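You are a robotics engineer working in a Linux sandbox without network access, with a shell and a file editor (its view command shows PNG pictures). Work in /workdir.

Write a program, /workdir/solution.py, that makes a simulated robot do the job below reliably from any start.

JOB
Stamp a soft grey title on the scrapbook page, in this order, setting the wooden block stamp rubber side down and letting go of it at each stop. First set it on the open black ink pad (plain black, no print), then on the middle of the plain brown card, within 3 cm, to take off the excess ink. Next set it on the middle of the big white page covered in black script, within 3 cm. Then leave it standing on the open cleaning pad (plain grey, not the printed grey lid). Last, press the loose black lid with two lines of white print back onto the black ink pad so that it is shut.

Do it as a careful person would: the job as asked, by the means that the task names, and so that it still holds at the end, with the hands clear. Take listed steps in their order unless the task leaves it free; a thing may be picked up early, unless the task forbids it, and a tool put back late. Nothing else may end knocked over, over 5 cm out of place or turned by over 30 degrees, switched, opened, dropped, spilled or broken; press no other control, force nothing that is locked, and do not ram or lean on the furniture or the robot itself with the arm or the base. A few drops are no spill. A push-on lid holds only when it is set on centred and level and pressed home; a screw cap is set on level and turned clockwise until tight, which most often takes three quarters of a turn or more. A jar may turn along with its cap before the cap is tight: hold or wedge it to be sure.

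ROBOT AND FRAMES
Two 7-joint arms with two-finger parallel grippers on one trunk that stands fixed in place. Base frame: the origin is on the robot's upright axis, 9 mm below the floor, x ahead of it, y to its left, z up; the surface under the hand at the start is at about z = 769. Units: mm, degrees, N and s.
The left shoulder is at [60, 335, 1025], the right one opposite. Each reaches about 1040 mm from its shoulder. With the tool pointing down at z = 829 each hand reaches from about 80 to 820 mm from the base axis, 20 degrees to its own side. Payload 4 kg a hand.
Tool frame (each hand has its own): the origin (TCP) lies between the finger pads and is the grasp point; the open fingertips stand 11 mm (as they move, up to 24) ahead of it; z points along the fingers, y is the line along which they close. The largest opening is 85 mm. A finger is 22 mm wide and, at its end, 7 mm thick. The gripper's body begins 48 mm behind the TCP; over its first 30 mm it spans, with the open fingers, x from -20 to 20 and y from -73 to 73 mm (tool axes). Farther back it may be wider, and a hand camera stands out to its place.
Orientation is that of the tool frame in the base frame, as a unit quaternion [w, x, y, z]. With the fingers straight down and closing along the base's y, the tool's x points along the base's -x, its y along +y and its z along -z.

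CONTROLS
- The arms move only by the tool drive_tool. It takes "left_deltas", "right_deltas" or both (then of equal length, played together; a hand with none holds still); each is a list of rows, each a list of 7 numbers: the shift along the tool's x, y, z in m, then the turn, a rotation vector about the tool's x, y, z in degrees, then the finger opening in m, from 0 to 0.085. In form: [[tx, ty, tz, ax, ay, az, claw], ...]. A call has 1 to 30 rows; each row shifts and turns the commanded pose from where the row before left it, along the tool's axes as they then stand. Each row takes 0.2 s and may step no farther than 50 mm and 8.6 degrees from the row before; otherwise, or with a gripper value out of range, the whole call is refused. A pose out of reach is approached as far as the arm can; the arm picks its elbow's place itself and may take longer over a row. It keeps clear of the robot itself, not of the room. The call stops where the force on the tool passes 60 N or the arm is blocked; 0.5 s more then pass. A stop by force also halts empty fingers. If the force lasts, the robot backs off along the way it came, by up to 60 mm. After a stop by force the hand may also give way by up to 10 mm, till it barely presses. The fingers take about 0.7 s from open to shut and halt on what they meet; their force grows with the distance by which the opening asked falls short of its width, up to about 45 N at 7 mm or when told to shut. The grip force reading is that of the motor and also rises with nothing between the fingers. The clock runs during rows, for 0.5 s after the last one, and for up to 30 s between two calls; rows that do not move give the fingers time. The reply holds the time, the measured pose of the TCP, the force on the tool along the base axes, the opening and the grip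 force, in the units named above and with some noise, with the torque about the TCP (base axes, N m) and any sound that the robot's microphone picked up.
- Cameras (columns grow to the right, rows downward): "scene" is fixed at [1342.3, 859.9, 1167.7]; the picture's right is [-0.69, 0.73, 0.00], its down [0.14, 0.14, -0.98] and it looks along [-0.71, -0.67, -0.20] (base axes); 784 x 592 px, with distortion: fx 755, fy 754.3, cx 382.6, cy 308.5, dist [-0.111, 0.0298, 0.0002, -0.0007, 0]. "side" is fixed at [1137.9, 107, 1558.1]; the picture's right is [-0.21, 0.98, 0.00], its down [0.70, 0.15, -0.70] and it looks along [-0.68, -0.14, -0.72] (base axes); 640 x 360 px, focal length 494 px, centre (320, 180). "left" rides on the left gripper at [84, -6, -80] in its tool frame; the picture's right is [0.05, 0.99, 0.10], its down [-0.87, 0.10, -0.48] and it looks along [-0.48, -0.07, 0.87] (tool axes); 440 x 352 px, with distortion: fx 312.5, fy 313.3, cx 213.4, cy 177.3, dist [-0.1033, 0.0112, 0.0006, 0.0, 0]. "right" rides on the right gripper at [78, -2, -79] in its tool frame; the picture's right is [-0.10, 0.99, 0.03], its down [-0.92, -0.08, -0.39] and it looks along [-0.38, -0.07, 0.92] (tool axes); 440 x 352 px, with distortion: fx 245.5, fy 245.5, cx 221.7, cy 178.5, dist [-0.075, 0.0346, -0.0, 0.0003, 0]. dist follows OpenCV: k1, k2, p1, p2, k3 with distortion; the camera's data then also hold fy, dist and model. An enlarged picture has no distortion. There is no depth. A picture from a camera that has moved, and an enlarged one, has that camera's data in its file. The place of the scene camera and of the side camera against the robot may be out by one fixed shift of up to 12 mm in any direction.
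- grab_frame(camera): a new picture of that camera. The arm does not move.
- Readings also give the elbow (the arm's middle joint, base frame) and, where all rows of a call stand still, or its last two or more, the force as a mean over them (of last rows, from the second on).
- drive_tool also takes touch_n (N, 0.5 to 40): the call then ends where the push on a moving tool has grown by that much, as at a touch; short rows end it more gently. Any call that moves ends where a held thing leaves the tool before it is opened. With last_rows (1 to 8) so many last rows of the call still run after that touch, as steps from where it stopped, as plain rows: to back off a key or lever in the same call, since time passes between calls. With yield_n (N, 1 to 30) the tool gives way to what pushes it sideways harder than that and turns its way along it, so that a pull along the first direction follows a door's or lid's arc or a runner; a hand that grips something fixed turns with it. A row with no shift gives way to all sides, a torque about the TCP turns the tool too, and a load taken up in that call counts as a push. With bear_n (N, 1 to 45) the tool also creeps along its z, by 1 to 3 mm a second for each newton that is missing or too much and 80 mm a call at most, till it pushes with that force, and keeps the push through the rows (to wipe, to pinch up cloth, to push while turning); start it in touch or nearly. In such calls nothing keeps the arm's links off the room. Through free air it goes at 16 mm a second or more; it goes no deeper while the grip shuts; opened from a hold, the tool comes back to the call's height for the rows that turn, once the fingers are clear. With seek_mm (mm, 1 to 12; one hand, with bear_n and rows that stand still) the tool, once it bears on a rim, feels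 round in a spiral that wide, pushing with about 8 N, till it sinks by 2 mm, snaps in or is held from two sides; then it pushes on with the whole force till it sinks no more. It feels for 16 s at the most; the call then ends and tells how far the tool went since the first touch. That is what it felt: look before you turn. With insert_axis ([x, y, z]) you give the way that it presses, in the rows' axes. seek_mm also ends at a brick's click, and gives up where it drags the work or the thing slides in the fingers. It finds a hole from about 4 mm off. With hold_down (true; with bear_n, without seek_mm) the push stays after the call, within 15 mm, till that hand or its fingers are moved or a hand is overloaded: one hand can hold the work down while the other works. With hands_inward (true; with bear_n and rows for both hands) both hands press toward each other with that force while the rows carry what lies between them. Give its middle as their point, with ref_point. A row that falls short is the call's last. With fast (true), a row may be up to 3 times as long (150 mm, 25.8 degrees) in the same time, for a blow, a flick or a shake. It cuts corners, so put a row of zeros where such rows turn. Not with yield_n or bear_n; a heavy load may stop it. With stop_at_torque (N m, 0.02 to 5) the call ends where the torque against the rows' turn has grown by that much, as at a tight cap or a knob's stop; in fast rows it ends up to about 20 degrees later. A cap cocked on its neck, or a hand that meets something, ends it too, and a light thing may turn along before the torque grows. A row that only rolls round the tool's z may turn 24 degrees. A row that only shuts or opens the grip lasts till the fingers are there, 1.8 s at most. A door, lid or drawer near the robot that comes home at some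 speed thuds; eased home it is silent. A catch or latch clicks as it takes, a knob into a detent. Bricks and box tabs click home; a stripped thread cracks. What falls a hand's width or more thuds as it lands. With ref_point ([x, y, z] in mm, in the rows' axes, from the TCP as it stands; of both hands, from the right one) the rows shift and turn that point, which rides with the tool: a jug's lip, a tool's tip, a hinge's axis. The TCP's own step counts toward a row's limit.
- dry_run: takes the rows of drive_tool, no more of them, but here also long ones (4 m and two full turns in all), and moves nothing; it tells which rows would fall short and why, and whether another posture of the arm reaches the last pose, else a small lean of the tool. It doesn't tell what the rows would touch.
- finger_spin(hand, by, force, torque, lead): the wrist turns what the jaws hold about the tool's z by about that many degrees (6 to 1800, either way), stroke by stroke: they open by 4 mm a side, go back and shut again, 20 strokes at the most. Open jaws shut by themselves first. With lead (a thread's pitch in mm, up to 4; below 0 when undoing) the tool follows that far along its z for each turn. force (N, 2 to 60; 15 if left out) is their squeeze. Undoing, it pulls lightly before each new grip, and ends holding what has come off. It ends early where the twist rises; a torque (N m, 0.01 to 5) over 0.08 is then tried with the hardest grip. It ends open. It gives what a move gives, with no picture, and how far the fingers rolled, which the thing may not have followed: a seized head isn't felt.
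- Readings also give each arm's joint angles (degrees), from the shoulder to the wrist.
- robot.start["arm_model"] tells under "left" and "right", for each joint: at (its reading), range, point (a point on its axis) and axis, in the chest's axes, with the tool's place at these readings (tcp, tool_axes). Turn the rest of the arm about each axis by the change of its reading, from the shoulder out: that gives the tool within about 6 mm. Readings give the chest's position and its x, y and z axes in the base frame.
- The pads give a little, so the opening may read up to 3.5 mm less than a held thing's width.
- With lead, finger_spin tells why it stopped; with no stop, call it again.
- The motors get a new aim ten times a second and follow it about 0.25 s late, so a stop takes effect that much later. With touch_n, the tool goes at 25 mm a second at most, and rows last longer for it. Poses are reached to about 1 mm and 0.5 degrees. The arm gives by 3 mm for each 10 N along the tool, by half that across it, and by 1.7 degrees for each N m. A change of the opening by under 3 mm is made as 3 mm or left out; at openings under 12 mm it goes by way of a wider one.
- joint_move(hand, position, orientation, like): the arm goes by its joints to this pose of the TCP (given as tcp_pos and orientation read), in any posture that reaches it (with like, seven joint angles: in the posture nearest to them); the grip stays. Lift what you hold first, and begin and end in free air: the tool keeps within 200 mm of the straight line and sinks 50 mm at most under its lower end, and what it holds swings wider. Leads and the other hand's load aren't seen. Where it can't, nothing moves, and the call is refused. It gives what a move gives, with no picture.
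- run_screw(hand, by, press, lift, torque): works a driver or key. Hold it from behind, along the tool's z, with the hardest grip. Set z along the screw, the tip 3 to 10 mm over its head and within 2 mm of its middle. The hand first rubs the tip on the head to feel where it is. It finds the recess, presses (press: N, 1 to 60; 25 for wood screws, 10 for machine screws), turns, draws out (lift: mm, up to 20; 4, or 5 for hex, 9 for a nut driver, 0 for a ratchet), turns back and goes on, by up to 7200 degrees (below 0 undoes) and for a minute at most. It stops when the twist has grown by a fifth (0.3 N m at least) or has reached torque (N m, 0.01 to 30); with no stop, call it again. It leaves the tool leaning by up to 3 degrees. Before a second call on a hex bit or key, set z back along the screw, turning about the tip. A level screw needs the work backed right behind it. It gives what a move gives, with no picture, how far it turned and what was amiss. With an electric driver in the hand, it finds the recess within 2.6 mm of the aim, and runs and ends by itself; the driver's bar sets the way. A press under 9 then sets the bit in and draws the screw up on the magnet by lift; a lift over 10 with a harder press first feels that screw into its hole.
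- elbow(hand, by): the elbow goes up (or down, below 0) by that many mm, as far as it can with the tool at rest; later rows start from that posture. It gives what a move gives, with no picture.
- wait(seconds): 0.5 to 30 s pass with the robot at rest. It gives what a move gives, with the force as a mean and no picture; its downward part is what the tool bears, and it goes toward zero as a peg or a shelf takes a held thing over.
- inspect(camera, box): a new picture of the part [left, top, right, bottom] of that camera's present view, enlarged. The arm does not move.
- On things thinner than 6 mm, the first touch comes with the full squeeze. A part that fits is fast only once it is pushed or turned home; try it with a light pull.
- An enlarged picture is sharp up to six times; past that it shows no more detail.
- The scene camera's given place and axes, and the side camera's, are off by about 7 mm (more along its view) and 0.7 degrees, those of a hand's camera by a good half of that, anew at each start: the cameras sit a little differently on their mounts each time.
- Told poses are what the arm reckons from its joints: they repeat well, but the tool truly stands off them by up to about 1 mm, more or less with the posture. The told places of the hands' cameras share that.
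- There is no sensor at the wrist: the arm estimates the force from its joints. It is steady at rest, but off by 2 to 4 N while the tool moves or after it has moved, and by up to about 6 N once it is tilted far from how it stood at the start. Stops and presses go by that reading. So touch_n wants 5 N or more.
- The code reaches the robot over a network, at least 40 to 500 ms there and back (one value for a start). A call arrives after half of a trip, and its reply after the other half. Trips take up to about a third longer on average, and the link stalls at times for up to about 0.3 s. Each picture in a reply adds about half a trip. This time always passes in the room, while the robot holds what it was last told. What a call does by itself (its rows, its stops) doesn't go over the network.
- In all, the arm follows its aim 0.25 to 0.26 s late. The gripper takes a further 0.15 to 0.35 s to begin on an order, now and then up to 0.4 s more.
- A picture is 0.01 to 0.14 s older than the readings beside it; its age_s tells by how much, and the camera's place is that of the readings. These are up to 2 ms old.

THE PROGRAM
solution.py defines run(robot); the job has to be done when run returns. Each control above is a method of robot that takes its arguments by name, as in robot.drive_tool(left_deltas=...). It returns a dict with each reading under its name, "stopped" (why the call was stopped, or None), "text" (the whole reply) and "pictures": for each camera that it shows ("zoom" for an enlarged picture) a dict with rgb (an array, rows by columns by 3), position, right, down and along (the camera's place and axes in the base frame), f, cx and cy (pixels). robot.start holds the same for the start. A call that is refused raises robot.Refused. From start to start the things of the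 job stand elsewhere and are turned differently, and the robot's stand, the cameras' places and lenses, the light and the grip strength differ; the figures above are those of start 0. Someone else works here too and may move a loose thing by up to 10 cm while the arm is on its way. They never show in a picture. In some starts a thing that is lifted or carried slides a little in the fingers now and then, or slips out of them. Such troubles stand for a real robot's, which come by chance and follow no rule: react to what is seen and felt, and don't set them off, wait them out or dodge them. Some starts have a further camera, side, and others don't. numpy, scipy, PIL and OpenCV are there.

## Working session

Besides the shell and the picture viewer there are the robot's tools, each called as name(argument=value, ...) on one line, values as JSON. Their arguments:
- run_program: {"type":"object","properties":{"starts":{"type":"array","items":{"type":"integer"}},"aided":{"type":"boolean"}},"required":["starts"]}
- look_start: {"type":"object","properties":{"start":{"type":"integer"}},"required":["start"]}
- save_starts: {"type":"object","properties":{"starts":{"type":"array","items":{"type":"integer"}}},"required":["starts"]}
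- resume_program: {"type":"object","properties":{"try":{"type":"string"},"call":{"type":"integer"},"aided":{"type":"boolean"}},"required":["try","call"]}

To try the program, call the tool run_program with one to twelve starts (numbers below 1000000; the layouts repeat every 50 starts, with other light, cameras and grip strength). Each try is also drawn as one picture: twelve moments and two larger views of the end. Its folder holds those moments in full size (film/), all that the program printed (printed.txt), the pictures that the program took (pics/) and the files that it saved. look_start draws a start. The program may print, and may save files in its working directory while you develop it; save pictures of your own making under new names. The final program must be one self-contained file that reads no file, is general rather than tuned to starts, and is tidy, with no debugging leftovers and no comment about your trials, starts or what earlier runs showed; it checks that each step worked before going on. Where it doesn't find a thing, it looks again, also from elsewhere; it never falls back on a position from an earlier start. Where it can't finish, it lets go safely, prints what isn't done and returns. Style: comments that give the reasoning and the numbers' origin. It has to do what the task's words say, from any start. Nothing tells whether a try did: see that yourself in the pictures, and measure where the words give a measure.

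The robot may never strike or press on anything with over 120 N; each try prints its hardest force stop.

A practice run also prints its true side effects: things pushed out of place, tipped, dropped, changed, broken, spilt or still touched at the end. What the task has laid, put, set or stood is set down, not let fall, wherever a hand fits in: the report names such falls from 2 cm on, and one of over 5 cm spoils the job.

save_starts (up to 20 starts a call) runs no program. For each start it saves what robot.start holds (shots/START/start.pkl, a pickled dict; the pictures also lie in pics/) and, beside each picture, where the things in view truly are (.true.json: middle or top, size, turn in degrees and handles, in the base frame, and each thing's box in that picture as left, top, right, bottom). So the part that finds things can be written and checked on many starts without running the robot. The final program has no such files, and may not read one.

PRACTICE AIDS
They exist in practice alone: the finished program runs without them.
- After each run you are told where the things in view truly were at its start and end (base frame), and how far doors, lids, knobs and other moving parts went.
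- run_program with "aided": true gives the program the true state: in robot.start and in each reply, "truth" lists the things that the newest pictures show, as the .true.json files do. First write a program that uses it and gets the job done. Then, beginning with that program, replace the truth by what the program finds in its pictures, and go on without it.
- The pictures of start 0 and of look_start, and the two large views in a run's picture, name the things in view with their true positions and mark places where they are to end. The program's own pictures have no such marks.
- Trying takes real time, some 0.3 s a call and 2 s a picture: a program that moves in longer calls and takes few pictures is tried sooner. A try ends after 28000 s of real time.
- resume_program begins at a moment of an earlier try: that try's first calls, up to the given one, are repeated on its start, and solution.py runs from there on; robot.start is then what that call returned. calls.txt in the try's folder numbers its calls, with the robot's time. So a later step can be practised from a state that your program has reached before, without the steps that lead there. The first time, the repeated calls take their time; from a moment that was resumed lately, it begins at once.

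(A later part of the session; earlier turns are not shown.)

run_program(starts=[103,109,111,112,114,118,126,129], aided=true)

```text
start 103: the program ran to its end; ended at 665 s after 414 calls; force stops 1, the hardest at 60 N; side effects: none; picture: runs/031_start103/film.png
truly, at the start (base frame, mm): road trip stamp middle [556.0, -9.0, 780.0], turned -25.0 degrees; black ink pad middle [643.0, 8.0, 773.0], turned 9.0 degrees; kraft card middle [549.0, -436.0, 768.0], its own corners [[495.0, -403.0, 768.0], [502.0, -479.0, 768.0], [603.0, -470.0, 768.0], [596.0, -394.0, 768.0]], 100% lying open; script scrapbook page middle [610.0, -215.0, 768.0], its own corners [[451.0, -70.0, 768.0], [464.0, -374.0, 768.0], [769.0, -361.0, 768.0], [755.0, -56.0, 768.0]], 100% lying open; stamp cleaning pad middle [699.0, -241.0, 774.0], turned 80.0 degrees; glue stick cap middle [547.0, 382.0, 847.0], turned -109.0 degrees; mint card middle [465.0, 181.0, 768.0], its own corners [[411.0, 214.0, 768.0], [418.0, 138.0, 768.0], [519.0, 148.0, 768.0], [512.0, 223.0, 768.0]], 100% lying open; embossing crank middle [625.0, 406.0, 891.0], turned to 0.0 degrees (shut 0.0, open 1440.0); glue stick middle [547.0, 382.0, 808.0], turned -109.0 degrees; pink dotted paper middle [627.0, 206.0, 769.0], its own corners [[541.0, 271.0, 769.0], [562.0, 120.0, 768.0], [713.0, 142.0, 769.0], [692.0, 293.0, 769.0]], 100% lying open; ink dauber middle [408.0, 344.0, 795.0], turned -88.0 degrees; paper burnisher middle [459.0, 82.0, 771.0], turned -2.0 degrees; green sprig paper middle [633.0, 214.0, 768.0], its own corners [[552.0, 286.0, 768.0], [561.0, 134.0, 768.0], [713.0, 143.0, 768.0], [704.0, 295.0, 768.0]], 100% lying open; yellow check paper middle [638.0, 223.0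, 768.0], its own corners [[565.0, 301.0, 768.0], [560.0, 149.0, 768.0], [712.0, 144.0, 768.0], [717.0, 296.0, 768.0]], 100% lying open; embossing folder's lid middle [508.0, 499.0, 806.0], turned to -0.0 degrees (shut 0.0, open 110.0); embossing folder middle [511.0, 500.0, 800.0], slid to 0.0 (shut 0.0, open 200.0)
truly, at the end (base frame, mm): road trip stamp middle [700.0, -241.0, 793.0], turned 70.0 degrees; black ink pad middle [645.0, 11.0, 773.0], turned 9.0 degrees; kraft card middle [550.0, -436.0, 768.0], its own corners [[496.0, -402.0, 768.0], [503.0, -478.0, 768.0], [604.0, -469.0, 768.0], [598.0, -393.0, 768.0]], 100% lying open; script scrapbook page middle [610.0, -215.0, 768.0], its own corners [[451.0, -70.0, 768.0], [464.0, -375.0, 768.0], [769.0, -361.0, 768.0], [755.0, -56.0, 768.0]], 100% lying open; stamp cleaning pad middle [699.0, -241.0, 774.0], turned 80.0 degrees; embossing crank middle [625.0, 406.0, 891.0], turned to 0.0 degrees (shut 0.0, open 1440.0); embossing folder's lid middle [508.0, 499.0, 806.0], turned to -0.0 degrees (shut 0.0, open 110.0); embossing folder middle [511.0, 500.0, 800.0], slid to 0.0 (shut 0.0, open 200.0); glue stick cap middle [547.0, 382.0, 847.0], turned -109.0 degrees; floral die cut middle [512.0, -596.0, 782.0], its own corners [[504.0, -574.0, 782.0], [500.0, -616.0, 782.0], [519.0, -617.0, 782.0], [523.0, -576.0, 782.0]], 100% lying open; narrow paper strip middle [501.0, -593.0, 781.0], its own corners [[453.0, -582.0, 780.0], [451.0, -591.0, 780.0], [550.0, -604.0, 781.0], [552.0, -596.0, 781.0]], 100% lying open; embossing machine middle [613.0, 511.0, 824.0], turned -84.0 degrees; yellow honeycomb tag middle [539.0, -586.0, 782.0], its own corners [[535.0, -569.0, 781.0], [529.0, -602.0, 782.0],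 [546.0, -604.0, 782.0], [545.0, -569.0, 781.0]], 100% lying open; orange paper strip middle [535.0, -614.0, 782.0], its own corners [[488.0, -607.0, 783.0], [488.0, -618.0, 783.0], [583.0, -620.0, 782.0], [583.0, -609.0, 782.0]], 100% lying open; sage flowered scrap middle [466.0, -607.0, 780.0], its own corners [[449.0, -590.0, 779.0], [447.0, -622.0, 779.0], [483.0, -624.0, 780.0], [485.0, -592.0, 780.0]], 100% lying open; white square card middle [521.0, -634.0, 781.0], its own corners [[485.0, -593.0, 781.0], [480.0, -670.0, 780.0], [556.0, -674.0, 781.0], [561.0, -598.0, 781.0]], 100% lying open
truly, parts that move: embossing crank turns from 0 (shut) to 1440 (open) degrees: 0 at the start, 0 to 0 on the way, 0 at the end; embossing folder's lid turns from 0 (shut) to 110 (open) degrees: -0 at the start, -0 to -0 on the way, -0 at the end; embossing folder slides from 0 (shut) to 200 (open) mm: 0 at the start, 0 to 0 on the way, 0 at the end; paper pad's cover turns from 0 (shut) to 180 (open) degrees: -0 at the start, -0 to -0 on the way, -0 at the end; punch lever turns from 0 (shut) to 12 (open) degrees: -0 at the start, -0 to -0 on the way, -0 at the end; album cover turns from 0 (shut) to 180 (open) degrees: -0 at the start, -0 to -0 on the way, -0 at the end
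The title doesn't show. Stamping it again.
Trouble with the black lid: it slipped out of the fingers. Looking again.

start 109: the program ran to its end; ended at 449 s after 275 calls; force stops 0; side effects: none; picture: runs/031_start109/film.png
truly, at the start (base frame, mm): road trip stamp middle [470.0, 5.0, 776.0], turned 42.0 degrees; black ink pad middle [654.0, -4.0, 769.0], turned 45.0 degrees; kraft card middle [536.0, -440.0, 763.0], its own corners [[483.0, -404.0, 763.0], [487.0, -481.0, 763.0], [588.0, -476.0, 763.0], [585.0, -400.0, 763.0]], 100% lying open; script scrapbook page middle [606.0, -222.0, 763.0], its own corners [[453.0, -70.0, 763.0], [454.0, -375.0, 763.0], [759.0, -374.0, 763.0], [758.0, -69.0, 763.0]], 100% lying open; stamp cleaning pad middle [755.0, -252.0, 769.0], turned 71.0 degrees; glue stick cap middle [560.0, 341.0, 843.0], turned -74.0 degrees; mint card middle [478.0, 180.0, 763.0], its own corners [[426.0, 216.0, 763.0], [429.0, 140.0, 763.0], [531.0, 145.0, 763.0], [527.0, 221.0, 763.0]], 100% lying open; paper burnisher middle [500.0, 73.0, 766.0], turned 8.0 degrees; pink dotted paper middle [641.0, 199.0, 764.0], its own corners [[558.0, 267.0, 764.0], [573.0, 115.0, 764.0], [725.0, 130.0, 764.0], [710.0, 282.0, 764.0]], 100% lying open; glue stick middle [560.0, 341.0, 803.0], turned -74.0 degrees; green sprig paper middle [647.0, 207.0, 764.0], its own corners [[570.0, 282.0, 764.0], [572.0, 129.0, 764.0], [725.0, 131.0, 764.0], [723.0, 284.0, 764.0]], 100% lying open; yellow check paper middle [653.0, 214.0, 763.0], its own corners [[583.0, 296.0, 763.0], [572.0, 144.0, 763.0], [724.0, 133.0, 763.0], [735.0, 285.0, 763.0]], 100% lying open; embossing crank middle [669.0, 389.0, 886.0], turned to 0.0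 degrees (shut 0.0, open 1440.0); ink dauber middle [429.0, 345.0, 791.0], turned -90.0 degrees; black ink pad lid middle [768.0, 19.0, 767.0], turned -90.0 degrees; blank gift tag middle [754.0, 344.0, 763.0], its own corners [[783.0, 366.0, 763.0], [714.0, 367.0, 763.0], [714.0, 322.0, 763.0], [782.0, 321.0, 763.0]], 100% lying open
truly, at the end (base frame, mm): road trip stamp middle [755.0, -251.0, 788.0], turned 61.0 degrees; black ink pad middle [656.0, -3.0, 769.0], turned 45.0 degrees; kraft card middle [536.0, -440.0, 763.0], its own corners [[483.0, -404.0, 763.0], [487.0, -481.0, 763.0], [588.0, -476.0, 763.0], [585.0, -400.0, 763.0]], 100% lying open; script scrapbook page middle [606.0, -222.0, 763.0], its own corners [[453.0, -70.0, 763.0], [454.0, -375.0, 763.0], [759.0, -374.0, 763.0], [758.0, -69.0, 763.0]], 100% lying open; stamp cleaning pad middle [754.0, -252.0, 769.0], turned 71.0 degrees; embossing folder's lid middle [563.0, 494.0, 801.0], turned to -0.0 degrees (shut 0.0, open 110.0); embossing folder middle [567.0, 495.0, 796.0], slid to 0.0 (shut 0.0, open 200.0); embossing crank middle [669.0, 389.0, 886.0], turned to 0.0 degrees (shut 0.0, open 1440.0); yellow honeycomb tag middle [519.0, -589.0, 776.0], its own corners [[516.0, -572.0, 775.0], [509.0, -605.0, 777.0], [526.0, -607.0, 777.0], [526.0, -573.0, 775.0]], 100% lying open; floral die cut middle [492.0, -598.0, 777.0], its own corners [[485.0, -576.0, 777.0], [479.0, -617.0, 776.0], [498.0, -620.0, 777.0], [504.0, -578.0, 777.0]], 100% lying open; narrow paper strip middle [481.0, -595.0, 775.0], its own corners [[433.0, -582.0, 774.0], [432.0, -590.0, 774.0], [530.0, -608.0, 775.0], [531.0, -600.0, 776.0]], 100% lying open; orange paper strip middle [515.0, -617.0, 777.0], its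 own corners [[468.0, -608.0, 777.0], [467.0, -619.0, 777.0], [562.0, -626.0, 776.0], [562.0, -615.0, 777.0]], 100% lying open; cream paper strip middle [574.0, -585.0, 775.0], its own corners [[499.0, -574.0, 775.0], [498.0, -590.0, 775.0], [650.0, -597.0, 775.0], [651.0, -580.0, 775.0]], 100% lying open; sage flowered scrap middle [446.0, -607.0, 774.0], its own corners [[429.0, -589.0, 773.0], [426.0, -621.0, 773.0], [462.0, -624.0, 775.0], [465.0, -592.0, 774.0]], 100% lying open; glue stick cap middle [560.0, 341.0, 843.0], turned -74.0 degrees; white square card middle [499.0, -636.0, 775.0], its own corners [[465.0, -594.0, 775.0], [457.0, -670.0, 775.0], [533.0, -678.0, 775.0], [541.0, -602.0, 776.0]], 100% lying open
truly, parts that move: embossing crank turns from 0 (shut) to 1440 (open) degrees: 0 at the start, 0 to 0 on the way, 0 at the end; embossing folder's lid turns from 0 (shut) to 110 (open) degrees: -0 at the start, -0 to -0 on the way, -0 at the end; embossing folder slides from 0 (shut) to 200 (open) mm: 0 at the start, 0 to 0 on the way, 0 at the end; paper pad's cover turns from 0 (shut) to 180 (open) degrees: -0 at the start, -0 to -0 on the way, -0 at the end; album cover turns from 0 (shut) to 180 (open) degrees: -0 at the start, -0 to -0 on the way, -0 at the end

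start 111: the program ran to its end; ended at 489 s after 294 calls; force stops 0; side effects: none; picture: runs/031_start111/film.png
truly, at the start (base frame, mm): road trip stamp middle [628.0, -72.0, 776.0], turned -178.0 degrees; black ink pad middle [544.0, -81.0, 769.0], turned 85.0 degrees; kraft card middle [498.0, -499.0, 763.0], its own corners [[445.0, -464.0, 763.0], [450.0, -540.0, 763.0], [551.0, -534.0, 763.0], [547.0, -458.0, 763.0]], 100% lying open; script scrapbook page middle [566.0, -280.0, 763.0], its own corners [[411.0, -130.0, 763.0], [416.0, -435.0, 763.0], [721.0, -430.0, 763.0], [716.0, -125.0, 763.0]], 100% lying open; stamp cleaning pad middle [935.0, -121.0, 769.0], turned -170.0 degrees; pink dotted paper middle [595.0, 141.0, 764.0], its own corners [[511.0, 208.0, 764.0], [528.0, 56.0, 764.0], [680.0, 74.0, 764.0], [662.0, 225.0, 764.0]], 100% lying open; green sprig paper middle [601.0, 149.0, 764.0], its own corners [[523.0, 223.0, 764.0], [527.0, 71.0, 764.0], [679.0, 75.0, 764.0], [675.0, 227.0, 764.0]], 100% lying open; yellow check paper middle [607.0, 157.0, 763.0], its own corners [[536.0, 238.0, 763.0], [526.0, 86.0, 763.0], [678.0, 76.0, 763.0], [688.0, 229.0, 763.0]], 100% lying open; mint card middle [432.0, 120.0, 763.0], its own corners [[379.0, 155.0, 763.0], [384.0, 79.0, 763.0], [485.0, 85.0, 763.0], [481.0, 161.0, 763.0]], 100% lying open; embossing crank middle [620.0, 331.0, 886.0], turned to 0.0 degrees (shut 0.0, open 1440.0); glue stick cap middle [492.0, 324.0, 843.0], turned -36.0 degrees; paper burnisher middle [471.0, -11.0, 766.0], turned 17.0 degrees; glue stick middle [492.0, 324.0, 804.0], turned -36.0 degrees; ink dauber middle [381.0, 285.0, 791.0], turned -89.0 degrees; black ink pad lid middle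 [724.0, -37.0, 767.0], turned -89.0 degrees; blank gift tag middle [706.0, 288.0, 763.0], its own corners [[734.0, 311.0, 763.0], [666.0, 310.0, 763.0], [666.0, 265.0, 763.0], [735.0, 266.0, 763.0]], 100% lying open
truly, at the end (base frame, mm): road trip stamp middle [935.0, -119.0, 788.0], turned 19.0 degrees; black ink pad middle [548.0, -79.0, 769.0], turned 85.0 degrees; kraft card middle [498.0, -500.0, 763.0], its own corners [[446.0, -465.0, 763.0], [450.0, -541.0, 763.0], [551.0, -535.0, 763.0], [547.0, -459.0, 763.0]], 100% lying open; script scrapbook page middle [566.0, -280.0, 763.0], its own corners [[411.0, -130.0, 763.0], [416.0, -435.0, 763.0], [721.0, -430.0, 763.0], [716.0, -125.0, 763.0]], 100% lying open; stamp cleaning pad middle [935.0, -121.0, 769.0], turned -170.0 degrees; embossing folder's lid middle [513.0, 436.0, 801.0], turned to -0.0 degrees (shut 0.0, open 110.0); embossing folder middle [516.0, 436.0, 796.0], slid to 0.0 (shut 0.0, open 200.0); embossing crank middle [620.0, 331.0, 886.0], turned to 0.0 degrees (shut 0.0, open 1440.0); yellow honeycomb tag middle [484.0, -648.0, 777.0], its own corners [[481.0, -631.0, 777.0], [474.0, -665.0, 778.0], [491.0, -666.0, 778.0], [490.0, -632.0, 777.0]], 100% lying open; cream paper strip middle [539.0, -644.0, 776.0], its own corners [[463.0, -633.0, 777.0], [463.0, -650.0, 776.0], [615.0, -654.0, 777.0], [616.0, -638.0, 777.0]], 100% lying open; glue stick cap middle [492.0, 324.0, 843.0], turned -36.0 degrees; embossing machine middle [619.0, 437.0, 820.0], turned -89.0 degrees; floral die cut middle [457.0, -657.0, 778.0], its own corners [[450.0, -635.0, 778.0], [445.0, -677.0, 778.0], [464.0, -679.0, 778.0], [469.0, -638.0, 778.0]], 100% lying open; narrow paper strip middle [447.0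, -655.0, 777.0], its own corners [[398.0, -642.0, 776.0], [397.0, -650.0, 776.0], [495.0, -667.0, 777.0], [497.0, -659.0, 777.0]], 100% lying open; coffee mug middle [655.0, -581.0, 810.0], turned -93.0 degrees; orange paper strip middle [480.0, -676.0, 778.0], its own corners [[433.0, -668.0, 779.0], [432.0, -679.0, 779.0], [527.0, -684.0, 778.0], [528.0, -673.0, 778.0]], 100% lying open
truly, parts that move: embossing crank turns from 0 (shut) to 1440 (open) degrees: 0 at the start, 0 to 0 on the way, 0 at the end; embossing folder's lid turns from 0 (shut) to 110 (open) degrees: -0 at the start, -0 to -0 on the way, -0 at the end; embossing folder slides from 0 (shut) to 200 (open) mm: 0 at the start, 0 to 0 on the way, 0 at the end; paper pad's cover turns from 0 (shut) to 180 (open) degrees: -0 at the start, -0 to -0 on the way, -0 at the end; punch lever turns from 0 (shut) to 12 (open) degrees: -0 at the start, -0 to -0 on the way, -0 at the end; album cover turns from 0 (shut) to 180 (open) degrees: -0 at the start, -0 to -0 on the way, -0 at the end
Trouble with the stamp: the fingers missed the stamp. Looking again.

start 112: the program ran to its end; ended at 458 s after 305 calls; force stops 0; side effects: none; picture: runs/031_start112/film.png
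truly, at the start (base frame, mm): road trip stamp middle [697.0, -26.0, 781.0], turned 177.0 degrees; black ink pad middle [624.0, -91.0, 774.0], turned -39.0 degrees; kraft card middle [549.0, -539.0, 768.0], its own corners [[499.0, -499.0, 768.0], [498.0, -576.0, 768.0], [599.0, -578.0, 768.0], [601.0, -502.0, 768.0]], 100% lying open; script scrapbook page middle [635.0, -326.0, 768.0], its own corners [[493.0, -163.0, 768.0], [472.0, -467.0, 768.0], [776.0, -489.0, 768.0], [797.0, -184.0, 768.0]], 100% lying open; stamp cleaning pad middle [776.0, -235.0, 775.0], turned 150.0 degrees; glue stick cap middle [640.0, 250.0, 848.0], turned -50.0 degrees; embossing crank middle [676.0, 274.0, 891.0], turned to 0.0 degrees (shut 0.0, open 1440.0); mint card middle [536.0, 84.0, 768.0], its own corners [[486.0, 123.0, 768.0], [484.0, 47.0, 768.0], [586.0, 45.0, 768.0], [588.0, 121.0, 768.0]], 100% lying open; ink dauber middle [499.0, 252.0, 796.0], turned -94.0 degrees; glue stick middle [640.0, 250.0, 809.0], turned -50.0 degrees; paper burnisher middle [531.0, -11.0, 771.0], turned 22.0 degrees; pink dotted paper middle [700.0, 91.0, 769.0], its own corners [[622.0, 165.0, 769.0], [626.0, 12.0, 769.0], [778.0, 17.0, 769.0], [774.0, 169.0, 769.0]], 100% lying open; green sprig paper middle [707.0, 98.0, 769.0], its own corners [[635.0, 179.0, 769.0], [626.0, 27.0, 769.0], [778.0, 18.0, 769.0], [787.0, 170.0, 769.0]], 100% lying open; yellow check paper middle [713.0, 106.0, 768.0], its own corners [[649.0, 192.0, 768.0], [627.0, 42.0, 768.0], [778.0, 19.0, 768.0], [800.0, 170.0, 768.0]], 100% lying open; embossing folder's lid middle [580.0, 390.0, 806.0], turned to -0.0 degrees (shut 0.0, open 110.0); embossing folder middle [584.0, 390.0, 801.0], slid to 0.0 (shut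 0.0, open 200.0)
truly, at the end (base frame, mm): road trip stamp middle [776.0, -235.0, 793.0], turned 151.0 degrees; black ink pad middle [630.0, -92.0, 774.0], turned -39.0 degrees; kraft card middle [548.0, -539.0, 768.0], its own corners [[499.0, -499.0, 768.0], [497.0, -575.0, 768.0], [598.0, -578.0, 768.0], [600.0, -502.0, 768.0]], 100% lying open; script scrapbook page middle [635.0, -326.0, 768.0], its own corners [[493.0, -163.0, 768.0], [472.0, -467.0, 768.0], [776.0, -489.0, 768.0], [797.0, -184.0, 768.0]], 100% lying open; stamp cleaning pad middle [776.0, -235.0, 775.0], turned 150.0 degrees; yellow honeycomb tag middle [522.0, -686.0, 782.0], its own corners [[521.0, -669.0, 782.0], [511.0, -701.0, 783.0], [527.0, -704.0, 783.0], [530.0, -670.0, 782.0]], 100% lying open; narrow paper strip middle [484.0, -689.0, 781.0], its own corners [[437.0, -672.0, 780.0], [435.0, -681.0, 780.0], [532.0, -705.0, 782.0], [534.0, -697.0, 782.0]], 100% lying open; floral die cut middle [494.0, -693.0, 783.0], its own corners [[489.0, -670.0, 783.0], [481.0, -711.0, 782.0], [499.0, -715.0, 783.0], [508.0, -674.0, 783.0]], 100% lying open; cream paper strip middle [577.0, -686.0, 781.0], its own corners [[503.0, -669.0, 781.0], [501.0, -685.0, 781.0], [652.0, -703.0, 781.0], [654.0, -686.0, 781.0]], 100% lying open; sage flowered scrap middle [448.0, -699.0, 780.0], its own corners [[432.0, -680.0, 779.0], [427.0, -711.0, 779.0], [463.0, -717.0, 781.0], [468.0, -686.0, 781.0]], 100% lying open; orange paper strip middle [516.0, -713.0, 783.0], its own corners [[469.0, -701.0, 784.0], [468.0, -712.0, 783.0], [562.0, -725.0, 782.0], [564.0, -715.0, 783.0]], 100% lying open; long white offcut middle [364.0, -621.0, 767.0], its own corners [[361.0, -542.0, 767.0], [358.0, -700.0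, 767.0], [367.0, -700.0, 767.0], [370.0, -542.0, 767.0]], 100% lying open; white square card middle [499.0, -731.0, 782.0], its own corners [[468.0, -687.0, 782.0], [455.0, -762.0, 781.0], [530.0, -776.0, 782.0], [543.0, -701.0, 782.0]], 100% lying open; coffee mug middle [699.0, -633.0, 815.0], turned -98.0 degrees; kraft paper strip middle [457.0, -739.0, 783.0], its own corners [[457.0, -701.0, 783.0], [446.0, -775.0, 782.0], [458.0, -777.0, 782.0], [469.0, -702.0, 783.0]], 100% lying open; gear lever photo middle [575.0, -736.0, 785.0], its own corners [[504.0, -679.0, 788.0], [495.0, -780.0, 783.0], [647.0, -793.0, 784.0], [655.0, -692.0, 788.0]], 100% lying open
truly, parts that move: embossing crank turns from 0 (shut) to 1440 (open) degrees: 0 at the start, 0 to 0 on the way, 0 at the end; embossing folder's lid turns from 0 (shut) to 110 (open) degrees: -0 at the start, -0 to -0 on the way, -0 at the end; embossing folder slides from 0 (shut) to 200 (open) mm: 0 at the start, 0 to 0 on the way, 0 at the end; paper pad's cover turns from 0 (shut) to 180 (open) degrees: -0 at the start, -0 to -0 on the way, -0 at the end; album cover turns from 0 (shut) to 180 (open) degrees: -0 at the start, -0 to -0 on the way, -0 at the end
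Trouble with the black lid: it didn't sink over the rim. Looking again.

start 114: the program ran to its end; ended at 495 s after 291 calls; force stops 0; side effects: none; picture: runs/031_start114/film.png
truly, at the start (base frame, mm): road trip stamp middle [917.0, -16.0, 782.0], turned 71.0 degrees; black ink pad middle [778.0, 40.0, 775.0], turned -149.0 degrees; kraft card middle [929.0, 458.0, 769.0], its own corners [[979.0, 419.0, 769.0], [981.0, 495.0, 769.0], [879.0, 498.0, 769.0], [878.0, 421.0, 769.0]], 100% lying open; script scrapbook page middle [844.0, 246.0, 769.0], its own corners [[986.0, 83.0, 769.0], [1006.0, 387.0, 769.0], [702.0, 408.0, 769.0], [682.0, 104.0, 769.0]], 100% lying open; stamp cleaning pad middle [417.0, 96.0, 775.0], turned -51.0 degrees; punch lever middle [493.0, -316.0, 806.0], turned to -0.0 degrees (shut 0.0, open 12.0); stamp cleaning pad lid middle [479.0, 218.0, 773.0], turned 37.0 degrees; tag punch middle [498.0, -322.0, 784.0], turned 39.0 degrees; paper pad's cover middle [590.0, -154.0, 775.0], turned to -0.0 degrees (shut 0.0, open 180.0); teal dotted pad sheet middle [589.0, -154.0, 773.0], its own corners [[659.0, -235.0, 773.0], [670.0, -83.0, 773.0], [520.0, -72.0, 773.0], [509.0, -224.0, 774.0]], 100% lying open; paper pad middle [588.0, -153.0, 772.0], turned 86.0 degrees; grey honeycomb pad sheet middle [589.0, -154.0, 771.0], its own corners [[659.0, -235.0, 771.0], [670.0, -83.0, 771.0], [520.0, -72.0, 771.0], [509.0, -224.0, 771.0]], 100% lying open; stylus middle [488.0, 341.0, 773.0], turned 51.0 degrees; teal ink pad lid middle [559.0, 119.0, 780.0], turned 86.0 degrees; teal ink pad middle [559.0, 119.0, 775.0], turned 86.0 degrees; pencil middle [563.0, 381.0, 772.0], turned 81.0 degrees
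truly, at the end (base frame, mm): road trip stamp middle [417.0, 97.0, 794.0], turned 120.0 degrees; black ink pad middle [780.0, 41.0, 775.0], turned -149.0 degrees; kraft card middle [929.0, 458.0, 769.0], its own corners [[979.0, 419.0, 769.0], [981.0, 495.0, 769.0], [880.0, 498.0, 769.0], [878.0, 422.0, 769.0]], 100% lying open; script scrapbook page middle [844.0, 246.0, 769.0], its own corners [[986.0, 83.0, 769.0], [1006.0, 387.0, 769.0], [702.0, 408.0, 769.0], [682.0, 104.0, 769.0]], 100% lying open; stamp cleaning pad middle [417.0, 96.0, 775.0], turned -51.0 degrees; eraser middle [620.0, 519.0, 775.0], turned 93.0 degrees; button box lid middle [656.0, 708.0, 843.0], turned 93.0 degrees; pencil middle [563.0, 381.0, 772.0], turned 81.0 degrees; punch lever middle [493.0, -316.0, 806.0], turned to -0.0 degrees (shut 0.0, open 12.0); stylus middle [488.0, 341.0, 773.0], turned 51.0 degrees; button box middle [656.0, 708.0, 808.0], turned 93.0 degrees; journaling pen middle [622.0, 357.0, 773.0], turned 93.0 degrees; embossing crank middle [766.0, -364.0, 892.0], turned to 0.0 degrees (shut 0.0, open 1440.0); embossing machine middle [746.0, -468.0, 826.0], turned 79.0 degrees; tag punch middle [498.0, -322.0, 784.0], turned 39.0 degrees; coffee mug middle [780.0, 553.0, 816.0], turned 82.0 degrees
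truly, parts that move: punch lever turns from 0 (shut) to 12 (open) degrees: -0 at the start, -0 to -0 on the way, -0 at the end; paper pad's cover turns from 0 (shut) to 180 (open) degrees: -0 at the start, -0 to -0 on the way, -0 at the end; embossing crank turns from 0 (shut) to 1440 (open) degrees: 0 at the start, 0 to 0 on the way, 0 at the end; embossing folder's lid turns from 0 (shut) to 110 (open) degrees: -0 at the start, -0 to -0 on the way, -0 at the end; embossing folder slides from 0 (shut) to 200 (open) mm: 0 at the start, 0 to 0 on the way, 0 at the end; album cover turns from 0 (shut) to 180 (open) degrees: -0 at the start, -0 to -0 on the way, -0 at the end
Trouble with the stamp: the fingers met something beside the stamp. Looking again.

start 118: the program ran to its end; ended at 650 s after 423 calls; force stops 1, the hardest at 60 N; side effects: none; picture: runs/031_start118/film.png
truly, at the start (base frame, mm): road trip stamp middle [557.0, 17.0, 779.0], turned -6.0 degrees; black ink pad middle [649.0, -10.0, 772.0], turned 142.0 degrees; kraft card middle [561.0, -465.0, 766.0], its own corners [[508.0, -430.0, 766.0], [513.0, -507.0, 766.0], [615.0, -500.0, 766.0], [610.0, -424.0, 766.0]], 100% lying open; script scrapbook page middle [628.0, -246.0, 766.0], its own corners [[473.0, -96.0, 766.0], [478.0, -401.0, 766.0], [783.0, -395.0, 766.0], [777.0, -90.0, 766.0]], 100% lying open; stamp cleaning pad middle [616.0, -116.0, 772.0], turned 178.0 degrees; glue stick cap middle [511.0, 321.0, 846.0], turned -76.0 degrees; glue stick middle [511.0, 321.0, 806.0], turned -76.0 degrees; ink dauber middle [441.0, 318.0, 794.0], turned -89.0 degrees; mint card middle [493.0, 154.0, 766.0], its own corners [[440.0, 189.0, 766.0],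 [445.0, 113.0, 766.0], [546.0, 119.0, 766.0], [541.0, 195.0, 766.0]], 100% lying open; embossing crank middle [686.0, 369.0, 889.0], turned to 0.0 degrees (shut 0.0, open 1440.0); paper burnisher middle [516.0, 69.0, 769.0], turned 3.0 degrees; pink dotted paper middle [656.0, 175.0, 767.0], its own corners [[571.0, 242.0, 767.0], [589.0, 91.0, 767.0], [740.0, 108.0, 767.0], [722.0, 260.0, 767.0]], 100% lying open; green sprig paper middle [662.0, 183.0, 767.0], its own corners [[583.0, 257.0, 767.0], [588.0, 105.0, 766.0], [740.0, 109.0, 767.0], [735.0, 262.0, 767.0]], 100% lying open; yellow check paper middle [667.0, 191.0, 766.0], its own corners [[596.0, 272.0, 766.0], [587.0, 120.0, 766.0], [739.0, 111.0, 766.0], [748.0, 263.0, 766.0]], 100% lying open; embossing folder's lid middle [591.0, 484.0, 804.0], turned to -0.0 degrees (shut 0.0, open 110.0); embossing folder middle [594.0, 484.0, 799.0], slid to 0.0 (shut 0.0, open 200.0)
truly, at the end (base frame, mm): road trip stamp middle [616.0, -117.0, 791.0], turned -2.0 degrees; black ink pad middle [652.0, -10.0, 772.0], turned 142.0 degrees; kraft card middle [580.0, -484.0, 766.0], its own corners [[524.0, -454.0, 766.0], [535.0, -529.0, 766.0], [636.0, -514.0, 766.0], [624.0, -439.0, 766.0]], 100% lying open; script scrapbook page middle [628.0, -246.0, 766.0], its own corners [[472.0, -96.0, 766.0], [478.0, -401.0, 766.0], [783.0, -395.0, 766.0], [777.0, -90.0, 766.0]], 100% lying open; stamp cleaning pad middle [616.0, -117.0, 772.0], turned 178.0 degrees; floral die cut middle [520.0, -624.0, 779.0], its own corners [[513.0, -602.0, 779.0], [508.0, -643.0, 779.0], [527.0, -646.0, 779.0], [532.0, -604.0, 779.0]], 100% lying open; narrow paper strip middle [510.0, -621.0, 778.0], its own corners [[461.0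, -609.0, 776.0], [460.0, -617.0, 776.0], [559.0, -633.0, 778.0], [560.0, -625.0, 778.0]], 100% lying open; yellow honeycomb tag middle [547.0, -615.0, 779.0], its own corners [[544.0, -597.0, 778.0], [537.0, -631.0, 779.0], [554.0, -632.0, 779.0], [554.0, -598.0, 778.0]], 100% lying open; sage flowered scrap middle [474.0, -634.0, 776.0], its own corners [[457.0, -616.0, 776.0], [455.0, -648.0, 776.0], [491.0, -651.0, 777.0], [493.0, -619.0, 777.0]], 100% lying open; orange paper strip middle [543.0, -642.0, 779.0], its own corners [[496.0, -634.0, 780.0], [496.0, -645.0, 780.0], [590.0, -650.0, 779.0], [591.0, -639.0, 779.0]], 100% lying open; black paper pennant middle [476.0, -650.0, 778.0], its own corners [[479.0, -636.0, 778.0], [468.0, -652.0, 778.0], [482.0, -656.0, 778.0], [479.0, -636.0, 778.0]], 100% lying open; embossing crank middle [686.0, 369.0, 889.0], turned to 0.0 degrees (shut 0.0, open 1440.0); glue stick cap middle [511.0, 321.0, 846.0], turned -76.0 degrees; cream paper strip middle [603.0, -610.0, 778.0], its own corners [[527.0, -599.0, 778.0], [526.0, -616.0, 778.0], [678.0, -620.0, 778.0], [679.0, -604.0, 778.0]], 100% lying open; white square card middle [528.0, -662.0, 778.0], its own corners [[493.0, -621.0, 778.0], [487.0, -697.0, 777.0], [563.0, -703.0, 778.0], [569.0, -627.0, 778.0]], 100% lying open; kraft paper strip middle [488.0, -673.0, 779.0], its own corners [[484.0, -635.0, 779.0], [479.0, -710.0, 779.0], [491.0, -710.0, 779.0], [496.0, -636.0, 779.0]], 100% lying open
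truly, parts that move: embossing crank turns from 0 (shut) to 1440 (open) degrees: 0 at the start, 0 to 0 on the way, 0 at the end; embossing folder's lid turns from 0 (shut) to 110 (open) degrees: -0 at the start, -0 to -0 on the way, -0 at the end; embossing folder slides from 0 (shut) to 200 (open) mm: 0 at the start, 0 to 0 on the way, 0 at the end; paper pad's cover turns from 0 (shut) to 180 (open) degrees: -0 at the start, -0 to -0 on the way, -0 at the end; album cover turns from 0 (shut) to 180 (open) degrees: -0 at the start, -0 to -0 on the way, -0 at the end
Trouble with the stamp: it slipped out of the fingers. Looking again.
The title doesn't show. Stamping it again.

start 126: the program ran to its end; ended at 494 s after 291 calls; force stops 0; side effects: none; picture: runs/031_start126/film.png
truly, at the start (base frame, mm): road trip stamp middle [648.0, -17.0, 781.0], turned 117.0 degrees; black ink pad middle [647.0, 63.0, 774.0], turned 34.0 degrees; kraft card middle [556.0, -427.0, 768.0], its own corners [[502.0, -394.0, 768.0], [509.0, -469.0, 768.0], [610.0, -460.0, 768.0], [603.0, -384.0, 768.0]], 100% lying open; script scrapbook page middle [616.0, -205.0, 768.0], its own corners [[456.0, -61.0, 768.0], [471.0, -365.0, 768.0], [776.0, -350.0, 768.0], [760.0, -45.0, 768.0]], 100% lying open; stamp cleaning pad middle [993.0, -278.0, 774.0], turned 117.0 degrees; glue stick cap middle [464.0, 384.0, 848.0], turned -43.0 degrees; mint card middle [469.0, 190.0, 768.0], its own corners [[414.0, 223.0, 768.0], [422.0, 147.0, 768.0], [523.0, 157.0, 768.0], [515.0, 233.0, 768.0]], 100% lying open; glue stick middle [464.0, 384.0, 808.0], turned -43.0 degrees; ink dauber middle [411.0, 353.0, 796.0], turned -87.0 degrees; paper burnisher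 middle [462.0, 94.0, 771.0], turned 10.0 degrees; pink dotted paper middle [630.0, 216.0, 769.0], its own corners [[544.0, 280.0, 769.0], [566.0, 130.0, 769.0], [717.0, 152.0, 769.0], [694.0, 303.0, 769.0]], 100% lying open; green sprig paper middle [636.0, 225.0, 769.0], its own corners [[555.0, 296.0, 769.0], [565.0, 144.0, 768.0], [717.0, 153.0, 769.0], [707.0, 306.0, 769.0]], 100% lying open; yellow check paper middle [642.0, 233.0, 768.0], its own corners [[567.0, 311.0, 768.0], [564.0, 159.0, 768.0], [716.0, 155.0, 768.0], [720.0, 307.0, 768.0]], 100% lying open; embossing crank middle [699.0, 411.0, 891.0], turned to 0.0 degrees (shut 0.0, open 1440.0); blank gift tag middle [736.0, 367.0, 768.0], its own corners [[763.0, 391.0, 768.0], [695.0, 388.0, 768.0], [697.0, 343.0, 768.0], [765.0, 346.0, 768.0]], 100% lying open; embossing folder's lid middle [595.0, 519.0, 806.0], turned to -0.0 degrees (shut 0.0, open 110.0)
truly, at the end (base frame, mm): road trip stamp middle [648.0, -17.0, 781.0], turned 117.0 degrees; black ink pad middle [647.0, 63.0, 774.0], turned 34.0 degrees; kraft card middle [556.0, -427.0, 768.0], its own corners [[502.0, -394.0, 768.0], [509.0, -469.0, 768.0], [610.0, -460.0, 768.0], [603.0, -384.0, 768.0]], 100% lying open; script scrapbook page middle [616.0, -205.0, 768.0], its own corners [[456.0, -61.0, 768.0], [471.0, -365.0, 768.0], [776.0, -350.0, 768.0], [760.0, -45.0, 768.0]], 100% lying open; stamp cleaning pad middle [993.0, -278.0, 774.0], turned 117.0 degrees; glue stick cap middle [464.0, 384.0, 848.0], turned -43.0 degrees; embossing folder's lid middle [595.0, 519.0, 806.0], turned to -0.0 degrees (shut 0.0, open 110.0); embossing folder middle [598.0, 519.0, 801.0], slid to 0.0 (shut 0.0, open 200.0); floral die cut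 middle [525.0, -585.0, 782.0], its own corners [[517.0, -563.0, 782.0], [514.0, -605.0, 782.0], [533.0, -606.0, 782.0], [536.0, -565.0, 783.0]], 100% lying open; narrow paper strip middle [515.0, -582.0, 781.0], its own corners [[466.0, -571.0, 779.0], [464.0, -579.0, 779.0], [563.0, -593.0, 781.0], [565.0, -585.0, 781.0]], 100% lying open; yellow honeycomb tag middle [546.0, -575.0, 782.0], its own corners [[539.0, -559.0, 781.0], [541.0, -593.0, 783.0], [558.0, -590.0, 782.0], [548.0, -557.0, 781.0]], 100% lying open; sage flowered scrap middle [479.0, -596.0, 779.0], its own corners [[462.0, -579.0, 778.0], [460.0, -611.0, 778.0], [496.0, -613.0, 780.0], [497.0, -581.0, 780.0]], 100% lying open; orange paper strip middle [548.0, -602.0, 783.0], its own corners [[501.0, -596.0, 783.0], [501.0, -607.0, 783.0], [596.0, -609.0, 782.0], [596.0, -598.0, 782.0]], 100% lying open; embossing crank middle [699.0, 411.0, 891.0], turned to 0.0 degrees (shut 0.0, open 1440.0); white square card middle [534.0, -623.0, 781.0], its own corners [[498.0, -582.0, 781.0], [493.0, -658.0, 780.0], [569.0, -663.0, 781.0], [574.0, -587.0, 782.0]], 100% lying open; kraft paper strip middle [494.0, -634.0, 782.0], its own corners [[489.0, -597.0, 782.0], [486.0, -672.0, 782.0], [498.0, -672.0, 782.0], [501.0, -597.0, 782.0]], 100% lying open
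truly, parts that move: embossing crank turns from 0 (shut) to 1440 (open) degrees: 0 at the start, 0 to 0 on the way, 0 at the end; embossing folder's lid turns from 0 (shut) to 110 (open) degrees: -0 at the start, -0 to -0 on the way, -0 at the end; embossing folder slides from 0 (shut) to 200 (open) mm: 0 at the start, 0 to 0 on the way, 0 at the end; paper pad's cover turns from 0 (shut) to 180 (open) degrees: -0 at the start, -0 to -0 on the way, -0 at the end; punch lever turns from 0 (shut) to 12 (open) degrees: -0 at the start, -0 to -0 on the way, -0 at the end; album cover turns from 0 (shut) to 180 (open) degrees: -0 at the start, -0 to -0 on the way, -0 at the end
Trouble with the stamp: the fingers missed the stamp. Looking again.
Trouble with the stamp: the fingers missed the stamp. Looking again.
Trouble with the stamp: the fingers missed the stamp. Looking again.
Stopped: the stamp wasn't found. Not done: setting the stamp on the ink pad; setting the stamp on the brown card; setting the stamp on the page; setting the stamp on the cleaning pad; checking the title; shutting the ink pad; checking that the stamp still stands on the cleaning pad.

start 129: the program ran to its end; ended at 554 s after 284 calls; force stops 0; side effects: none; picture: runs/031_start129/film.png
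truly, at the start (base frame, mm): road trip stamp middle [664.0, 119.0, 766.0], turned 116.0 degrees; black ink pad middle [621.0, 23.0, 759.0], turned -168.0 degrees; kraft card middle [593.0, -415.0, 754.0], its own corners [[538.0, -383.0, 754.0], [547.0, -459.0, 754.0], [648.0, -446.0, 754.0], [639.0, -371.0, 754.0]], 100% lying open; script scrapbook page middle [647.0, -192.0, 754.0], its own corners [[484.0, -51.0, 754.0], [507.0, -355.0, 754.0], [811.0, -332.0, 754.0], [788.0, -28.0, 754.0]], 100% lying open; stamp cleaning pad middle [844.0, -144.0, 759.0], turned -125.0 degrees; mint card middle [490.0, 200.0, 754.0], its own corners [[435.0, 231.0, 754.0], [444.0, 156.0, 754.0], [545.0, 168.0, 754.0], [536.0, 244.0, 754.0]], 100% lying open; paper burnisher middle [528.0, 97.0, 757.0], turned 1.0 degrees; glue stick cap middle [578.0, 385.0, 833.0], turned -106.0 degrees; pink dotted paper middle [651.0, 230.0, 754.0], its own corners [[563.0, 292.0, 754.0], [589.0, 142.0, 754.0], [739.0, 168.0, 754.0], [713.0, 318.0, 754.0]], 100% lying open; green sprig paper middle [657.0, 238.0, 754.0], its own corners [[574.0, 308.0, 754.0], [587.0, 156.0, 754.0], [739.0, 169.0, 754.0], [726.0, 321.0, 754.0]], 100% lying open; yellow check paper middle [662.0, 247.0, 754.0], its own corners [[586.0, 323.0, 754.0], [586.0, 171.0, 754.0], [738.0, 171.0, 754.0], [738.0, 323.0, 754.0]], 100% lying open; ink dauber middle [429.0, 361.0, 781.0], turned -86.0 degrees; glue stick middle [578.0, 385.0, 794.0], turned -106.0 degrees; embossing crank middle [713.0, 429.0, 877.0], turned to 0.0 degrees (shut 0.0, open 1440.0); black ink pad lid middle [790.0, 60.0, 757.0], turned -86.0 degrees; blank gift tag middle [753.0, 383.0, 754.0], its own corners [[780.0, 408.0, 754.0], [711.0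, 403.0, 754.0], [714.0, 358.0, 754.0], [783.0, 363.0, 754.0]], 100% lying open
truly, at the end (base frame, mm): road trip stamp middle [844.0, -144.0, 778.0], turned -146.0 degrees; black ink pad middle [624.0, 21.0, 759.0], turned -168.0 degrees; kraft card middle [594.0, -415.0, 754.0], its own corners [[539.0, -382.0, 754.0], [547.0, -458.0, 754.0], [648.0, -447.0, 754.0], [640.0, -371.0, 754.0]], 100% lying open; script scrapbook page middle [647.0, -192.0, 754.0], its own corners [[484.0, -51.0, 754.0], [507.0, -355.0, 754.0], [811.0, -332.0, 754.0], [788.0, -28.0, 754.0]], 100% lying open; stamp cleaning pad middle [844.0, -144.0, 759.0], turned -125.0 degrees; glue stick cap middle [578.0, 385.0, 833.0], turned -106.0 degrees; embossing folder's lid middle [590.0, 514.0, 791.0], turned to -0.0 degrees (shut 0.0, open 110.0); embossing folder middle [593.0, 515.0, 786.0], slid to 0.0 (shut 0.0, open 200.0); sage flowered scrap middle [515.0, -588.0, 764.0], its own corners [[498.0, -571.0, 764.0], [497.0, -603.0, 764.0], [533.0, -604.0, 765.0], [534.0, -572.0, 765.0]], 100% lying open; narrow paper strip middle [550.0, -573.0, 765.0], its own corners [[501.0, -563.0, 764.0], [500.0, -572.0, 764.0], [600.0, -582.0, 766.0], [601.0, -574.0, 766.0]], 100% lying open; floral die cut middle [561.0, -575.0, 767.0], its own corners [[553.0, -554.0, 767.0], [550.0, -595.0, 767.0], [569.0, -597.0, 767.0], [572.0, -555.0, 767.0]], 100% lying open; embossing crank middle [713.0, 429.0, 877.0], turned to 0.0 degrees (shut 0.0, open 1440.0); kraft paper strip middle [531.0, -626.0, 767.0], its own corners [[525.0, -588.0, 767.0], [525.0, -663.0, 767.0], [537.0, -663.0, 767.0], [537.0, -588.0, 767.0]], 100% lying open; yellow honeycomb tag middle [588.0, -565.0, 767.0], its own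 corners [[584.0, -547.0, 766.0], [578.0, -581.0, 767.0], [595.0, -582.0, 767.0], [593.0, -548.0, 766.0]], 100% lying open; orange paper strip middle [585.0, -592.0, 767.0], its own corners [[538.0, -587.0, 768.0], [538.0, -598.0, 768.0], [633.0, -598.0, 767.0], [633.0, -587.0, 767.0]], 100% lying open; white paper tab middle [520.0, -635.0, 766.0], its own corners [[504.0, -631.0, 766.0], [506.0, -643.0, 766.0], [535.0, -639.0, 766.0], [534.0, -627.0, 766.0]], 100% lying open
truly, parts that move: embossing crank turns from 0 (shut) to 1440 (open) degrees: 0 at the start, 0 to 0 on the way, 0 at the end; embossing folder's lid turns from 0 (shut) to 110 (open) degrees: -0 at the start, -0 to -0 on the way, -0 at the end; embossing folder slides from 0 (shut) to 200 (open) mm: 0 at the start, 0 to 0 on the way, 0 at the end; paper pad's cover turns from 0 (shut) to 180 (open) degrees: -0 at the start, -0 to -0 on the way, -0 at the end; punch lever turns from 0 (shut) to 12 (open) degrees: -0 at the start, -0 to -0 on the way, -0 at the end; album cover turns from 0 (shut) to 180 (open) degrees: -0 at the start, -0 to -0 on the way, -0 at the end
```

```bash
cd /workdir; for s in 103 118; do grep -n -B1 -A2 "stopped in row" runs/031_start$s/log.txt | grep -v touch_n | grep -B1 -A2 "force" | sed -E 's/ q \[[^]]*\]//; s/ +/ /g' | cut -c1-170; done; grep -n -B8 -m1 "SEE stamp True" runs/031_start126/log.txt | sed -E 's/ q \[[^]]*\]//; s/ +/ /g' | cut -c1-150
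```

```text
159- 142 244.8 d right 8 [555.8, -437.4, 821.7] -11 4 F [-0.2, -1.5, 0.1] w 0.0 
160: 143 245.8 d right 3 [555.9, -437.6, 818.4] -11 4 F [0.9, -1.5, 2.2] w 0.0 stopped in row 2 (right hand): the force on the tool passed its limit {'stops so far': '1, 
161- 144 248.1 d right 8 [555.1, -437.6, 897.5] -11 4 F [2.0, -0.3, -1.2] w 0.0 {'stops so far': '1, the hardest at 60 N'}
162-TRY_STAMP brown card [-1, 0, 13]
204- 172 288.0 d right 8 [588.7, -486.5, 820.8] -16 4 F [-0.1, 0.5, 0.8] w 0.0 
205: 173 289.0 d right 3 [588.4, -487.3, 817.0] -16 4 F [-1.2, 0.7, 2.5] w 0.0 stopped in row 2 (right hand): the force on the tool passed its limit {'stops so far': '1, 
206- 174 291.2 d right 8 [588.7, -487.2, 897.2] -16 4 F [-1.8, -0.4, -0.6] w 0.0 {'stops so far': '1, the hardest at 60 N'}
207-TRY_STAMP brown card [0, 0, 13]
60- 79 148.0 d left 8 [570.1, 401.5, 997.4] 8 25 F [1.0, 1.3, -2.4] w 85.2 
61-SPOT #37 [[(0.29, [626.0, 408.0]), (0.14, [511.0, 474.0]), (0.11, [814.0, 595.0])]]
62-SEE stamp False #38 None 
63-SPOT_FALLEN #40 None [648.0, -17.0, 781.0]
64- 84 151.2 d left 8 [499.4, 540.8, 1057.9] 0 15 F [1.3, -1.7, -0.8] w 85.2 
65- 85 153.8 d right 10 [471.0, -560.7, 998.0] -28 25 F [0.8, 2.0, -0.5] w 85.2 
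66-SPOT #41 [[(0.19, [515.0, -584.0]), (0.12, [530.0, -465.0])]]
67-OUTLINE #42 [ 0.09 -0.21 0. ] -4.60
68:SEE stamp True #42 [ 524.82 -590.56 794.28] ((11.4), (26.0), (0.0)) ERR [-123.18 -573.56 0.28] yaw 74.4 tilt 0.0/0
```

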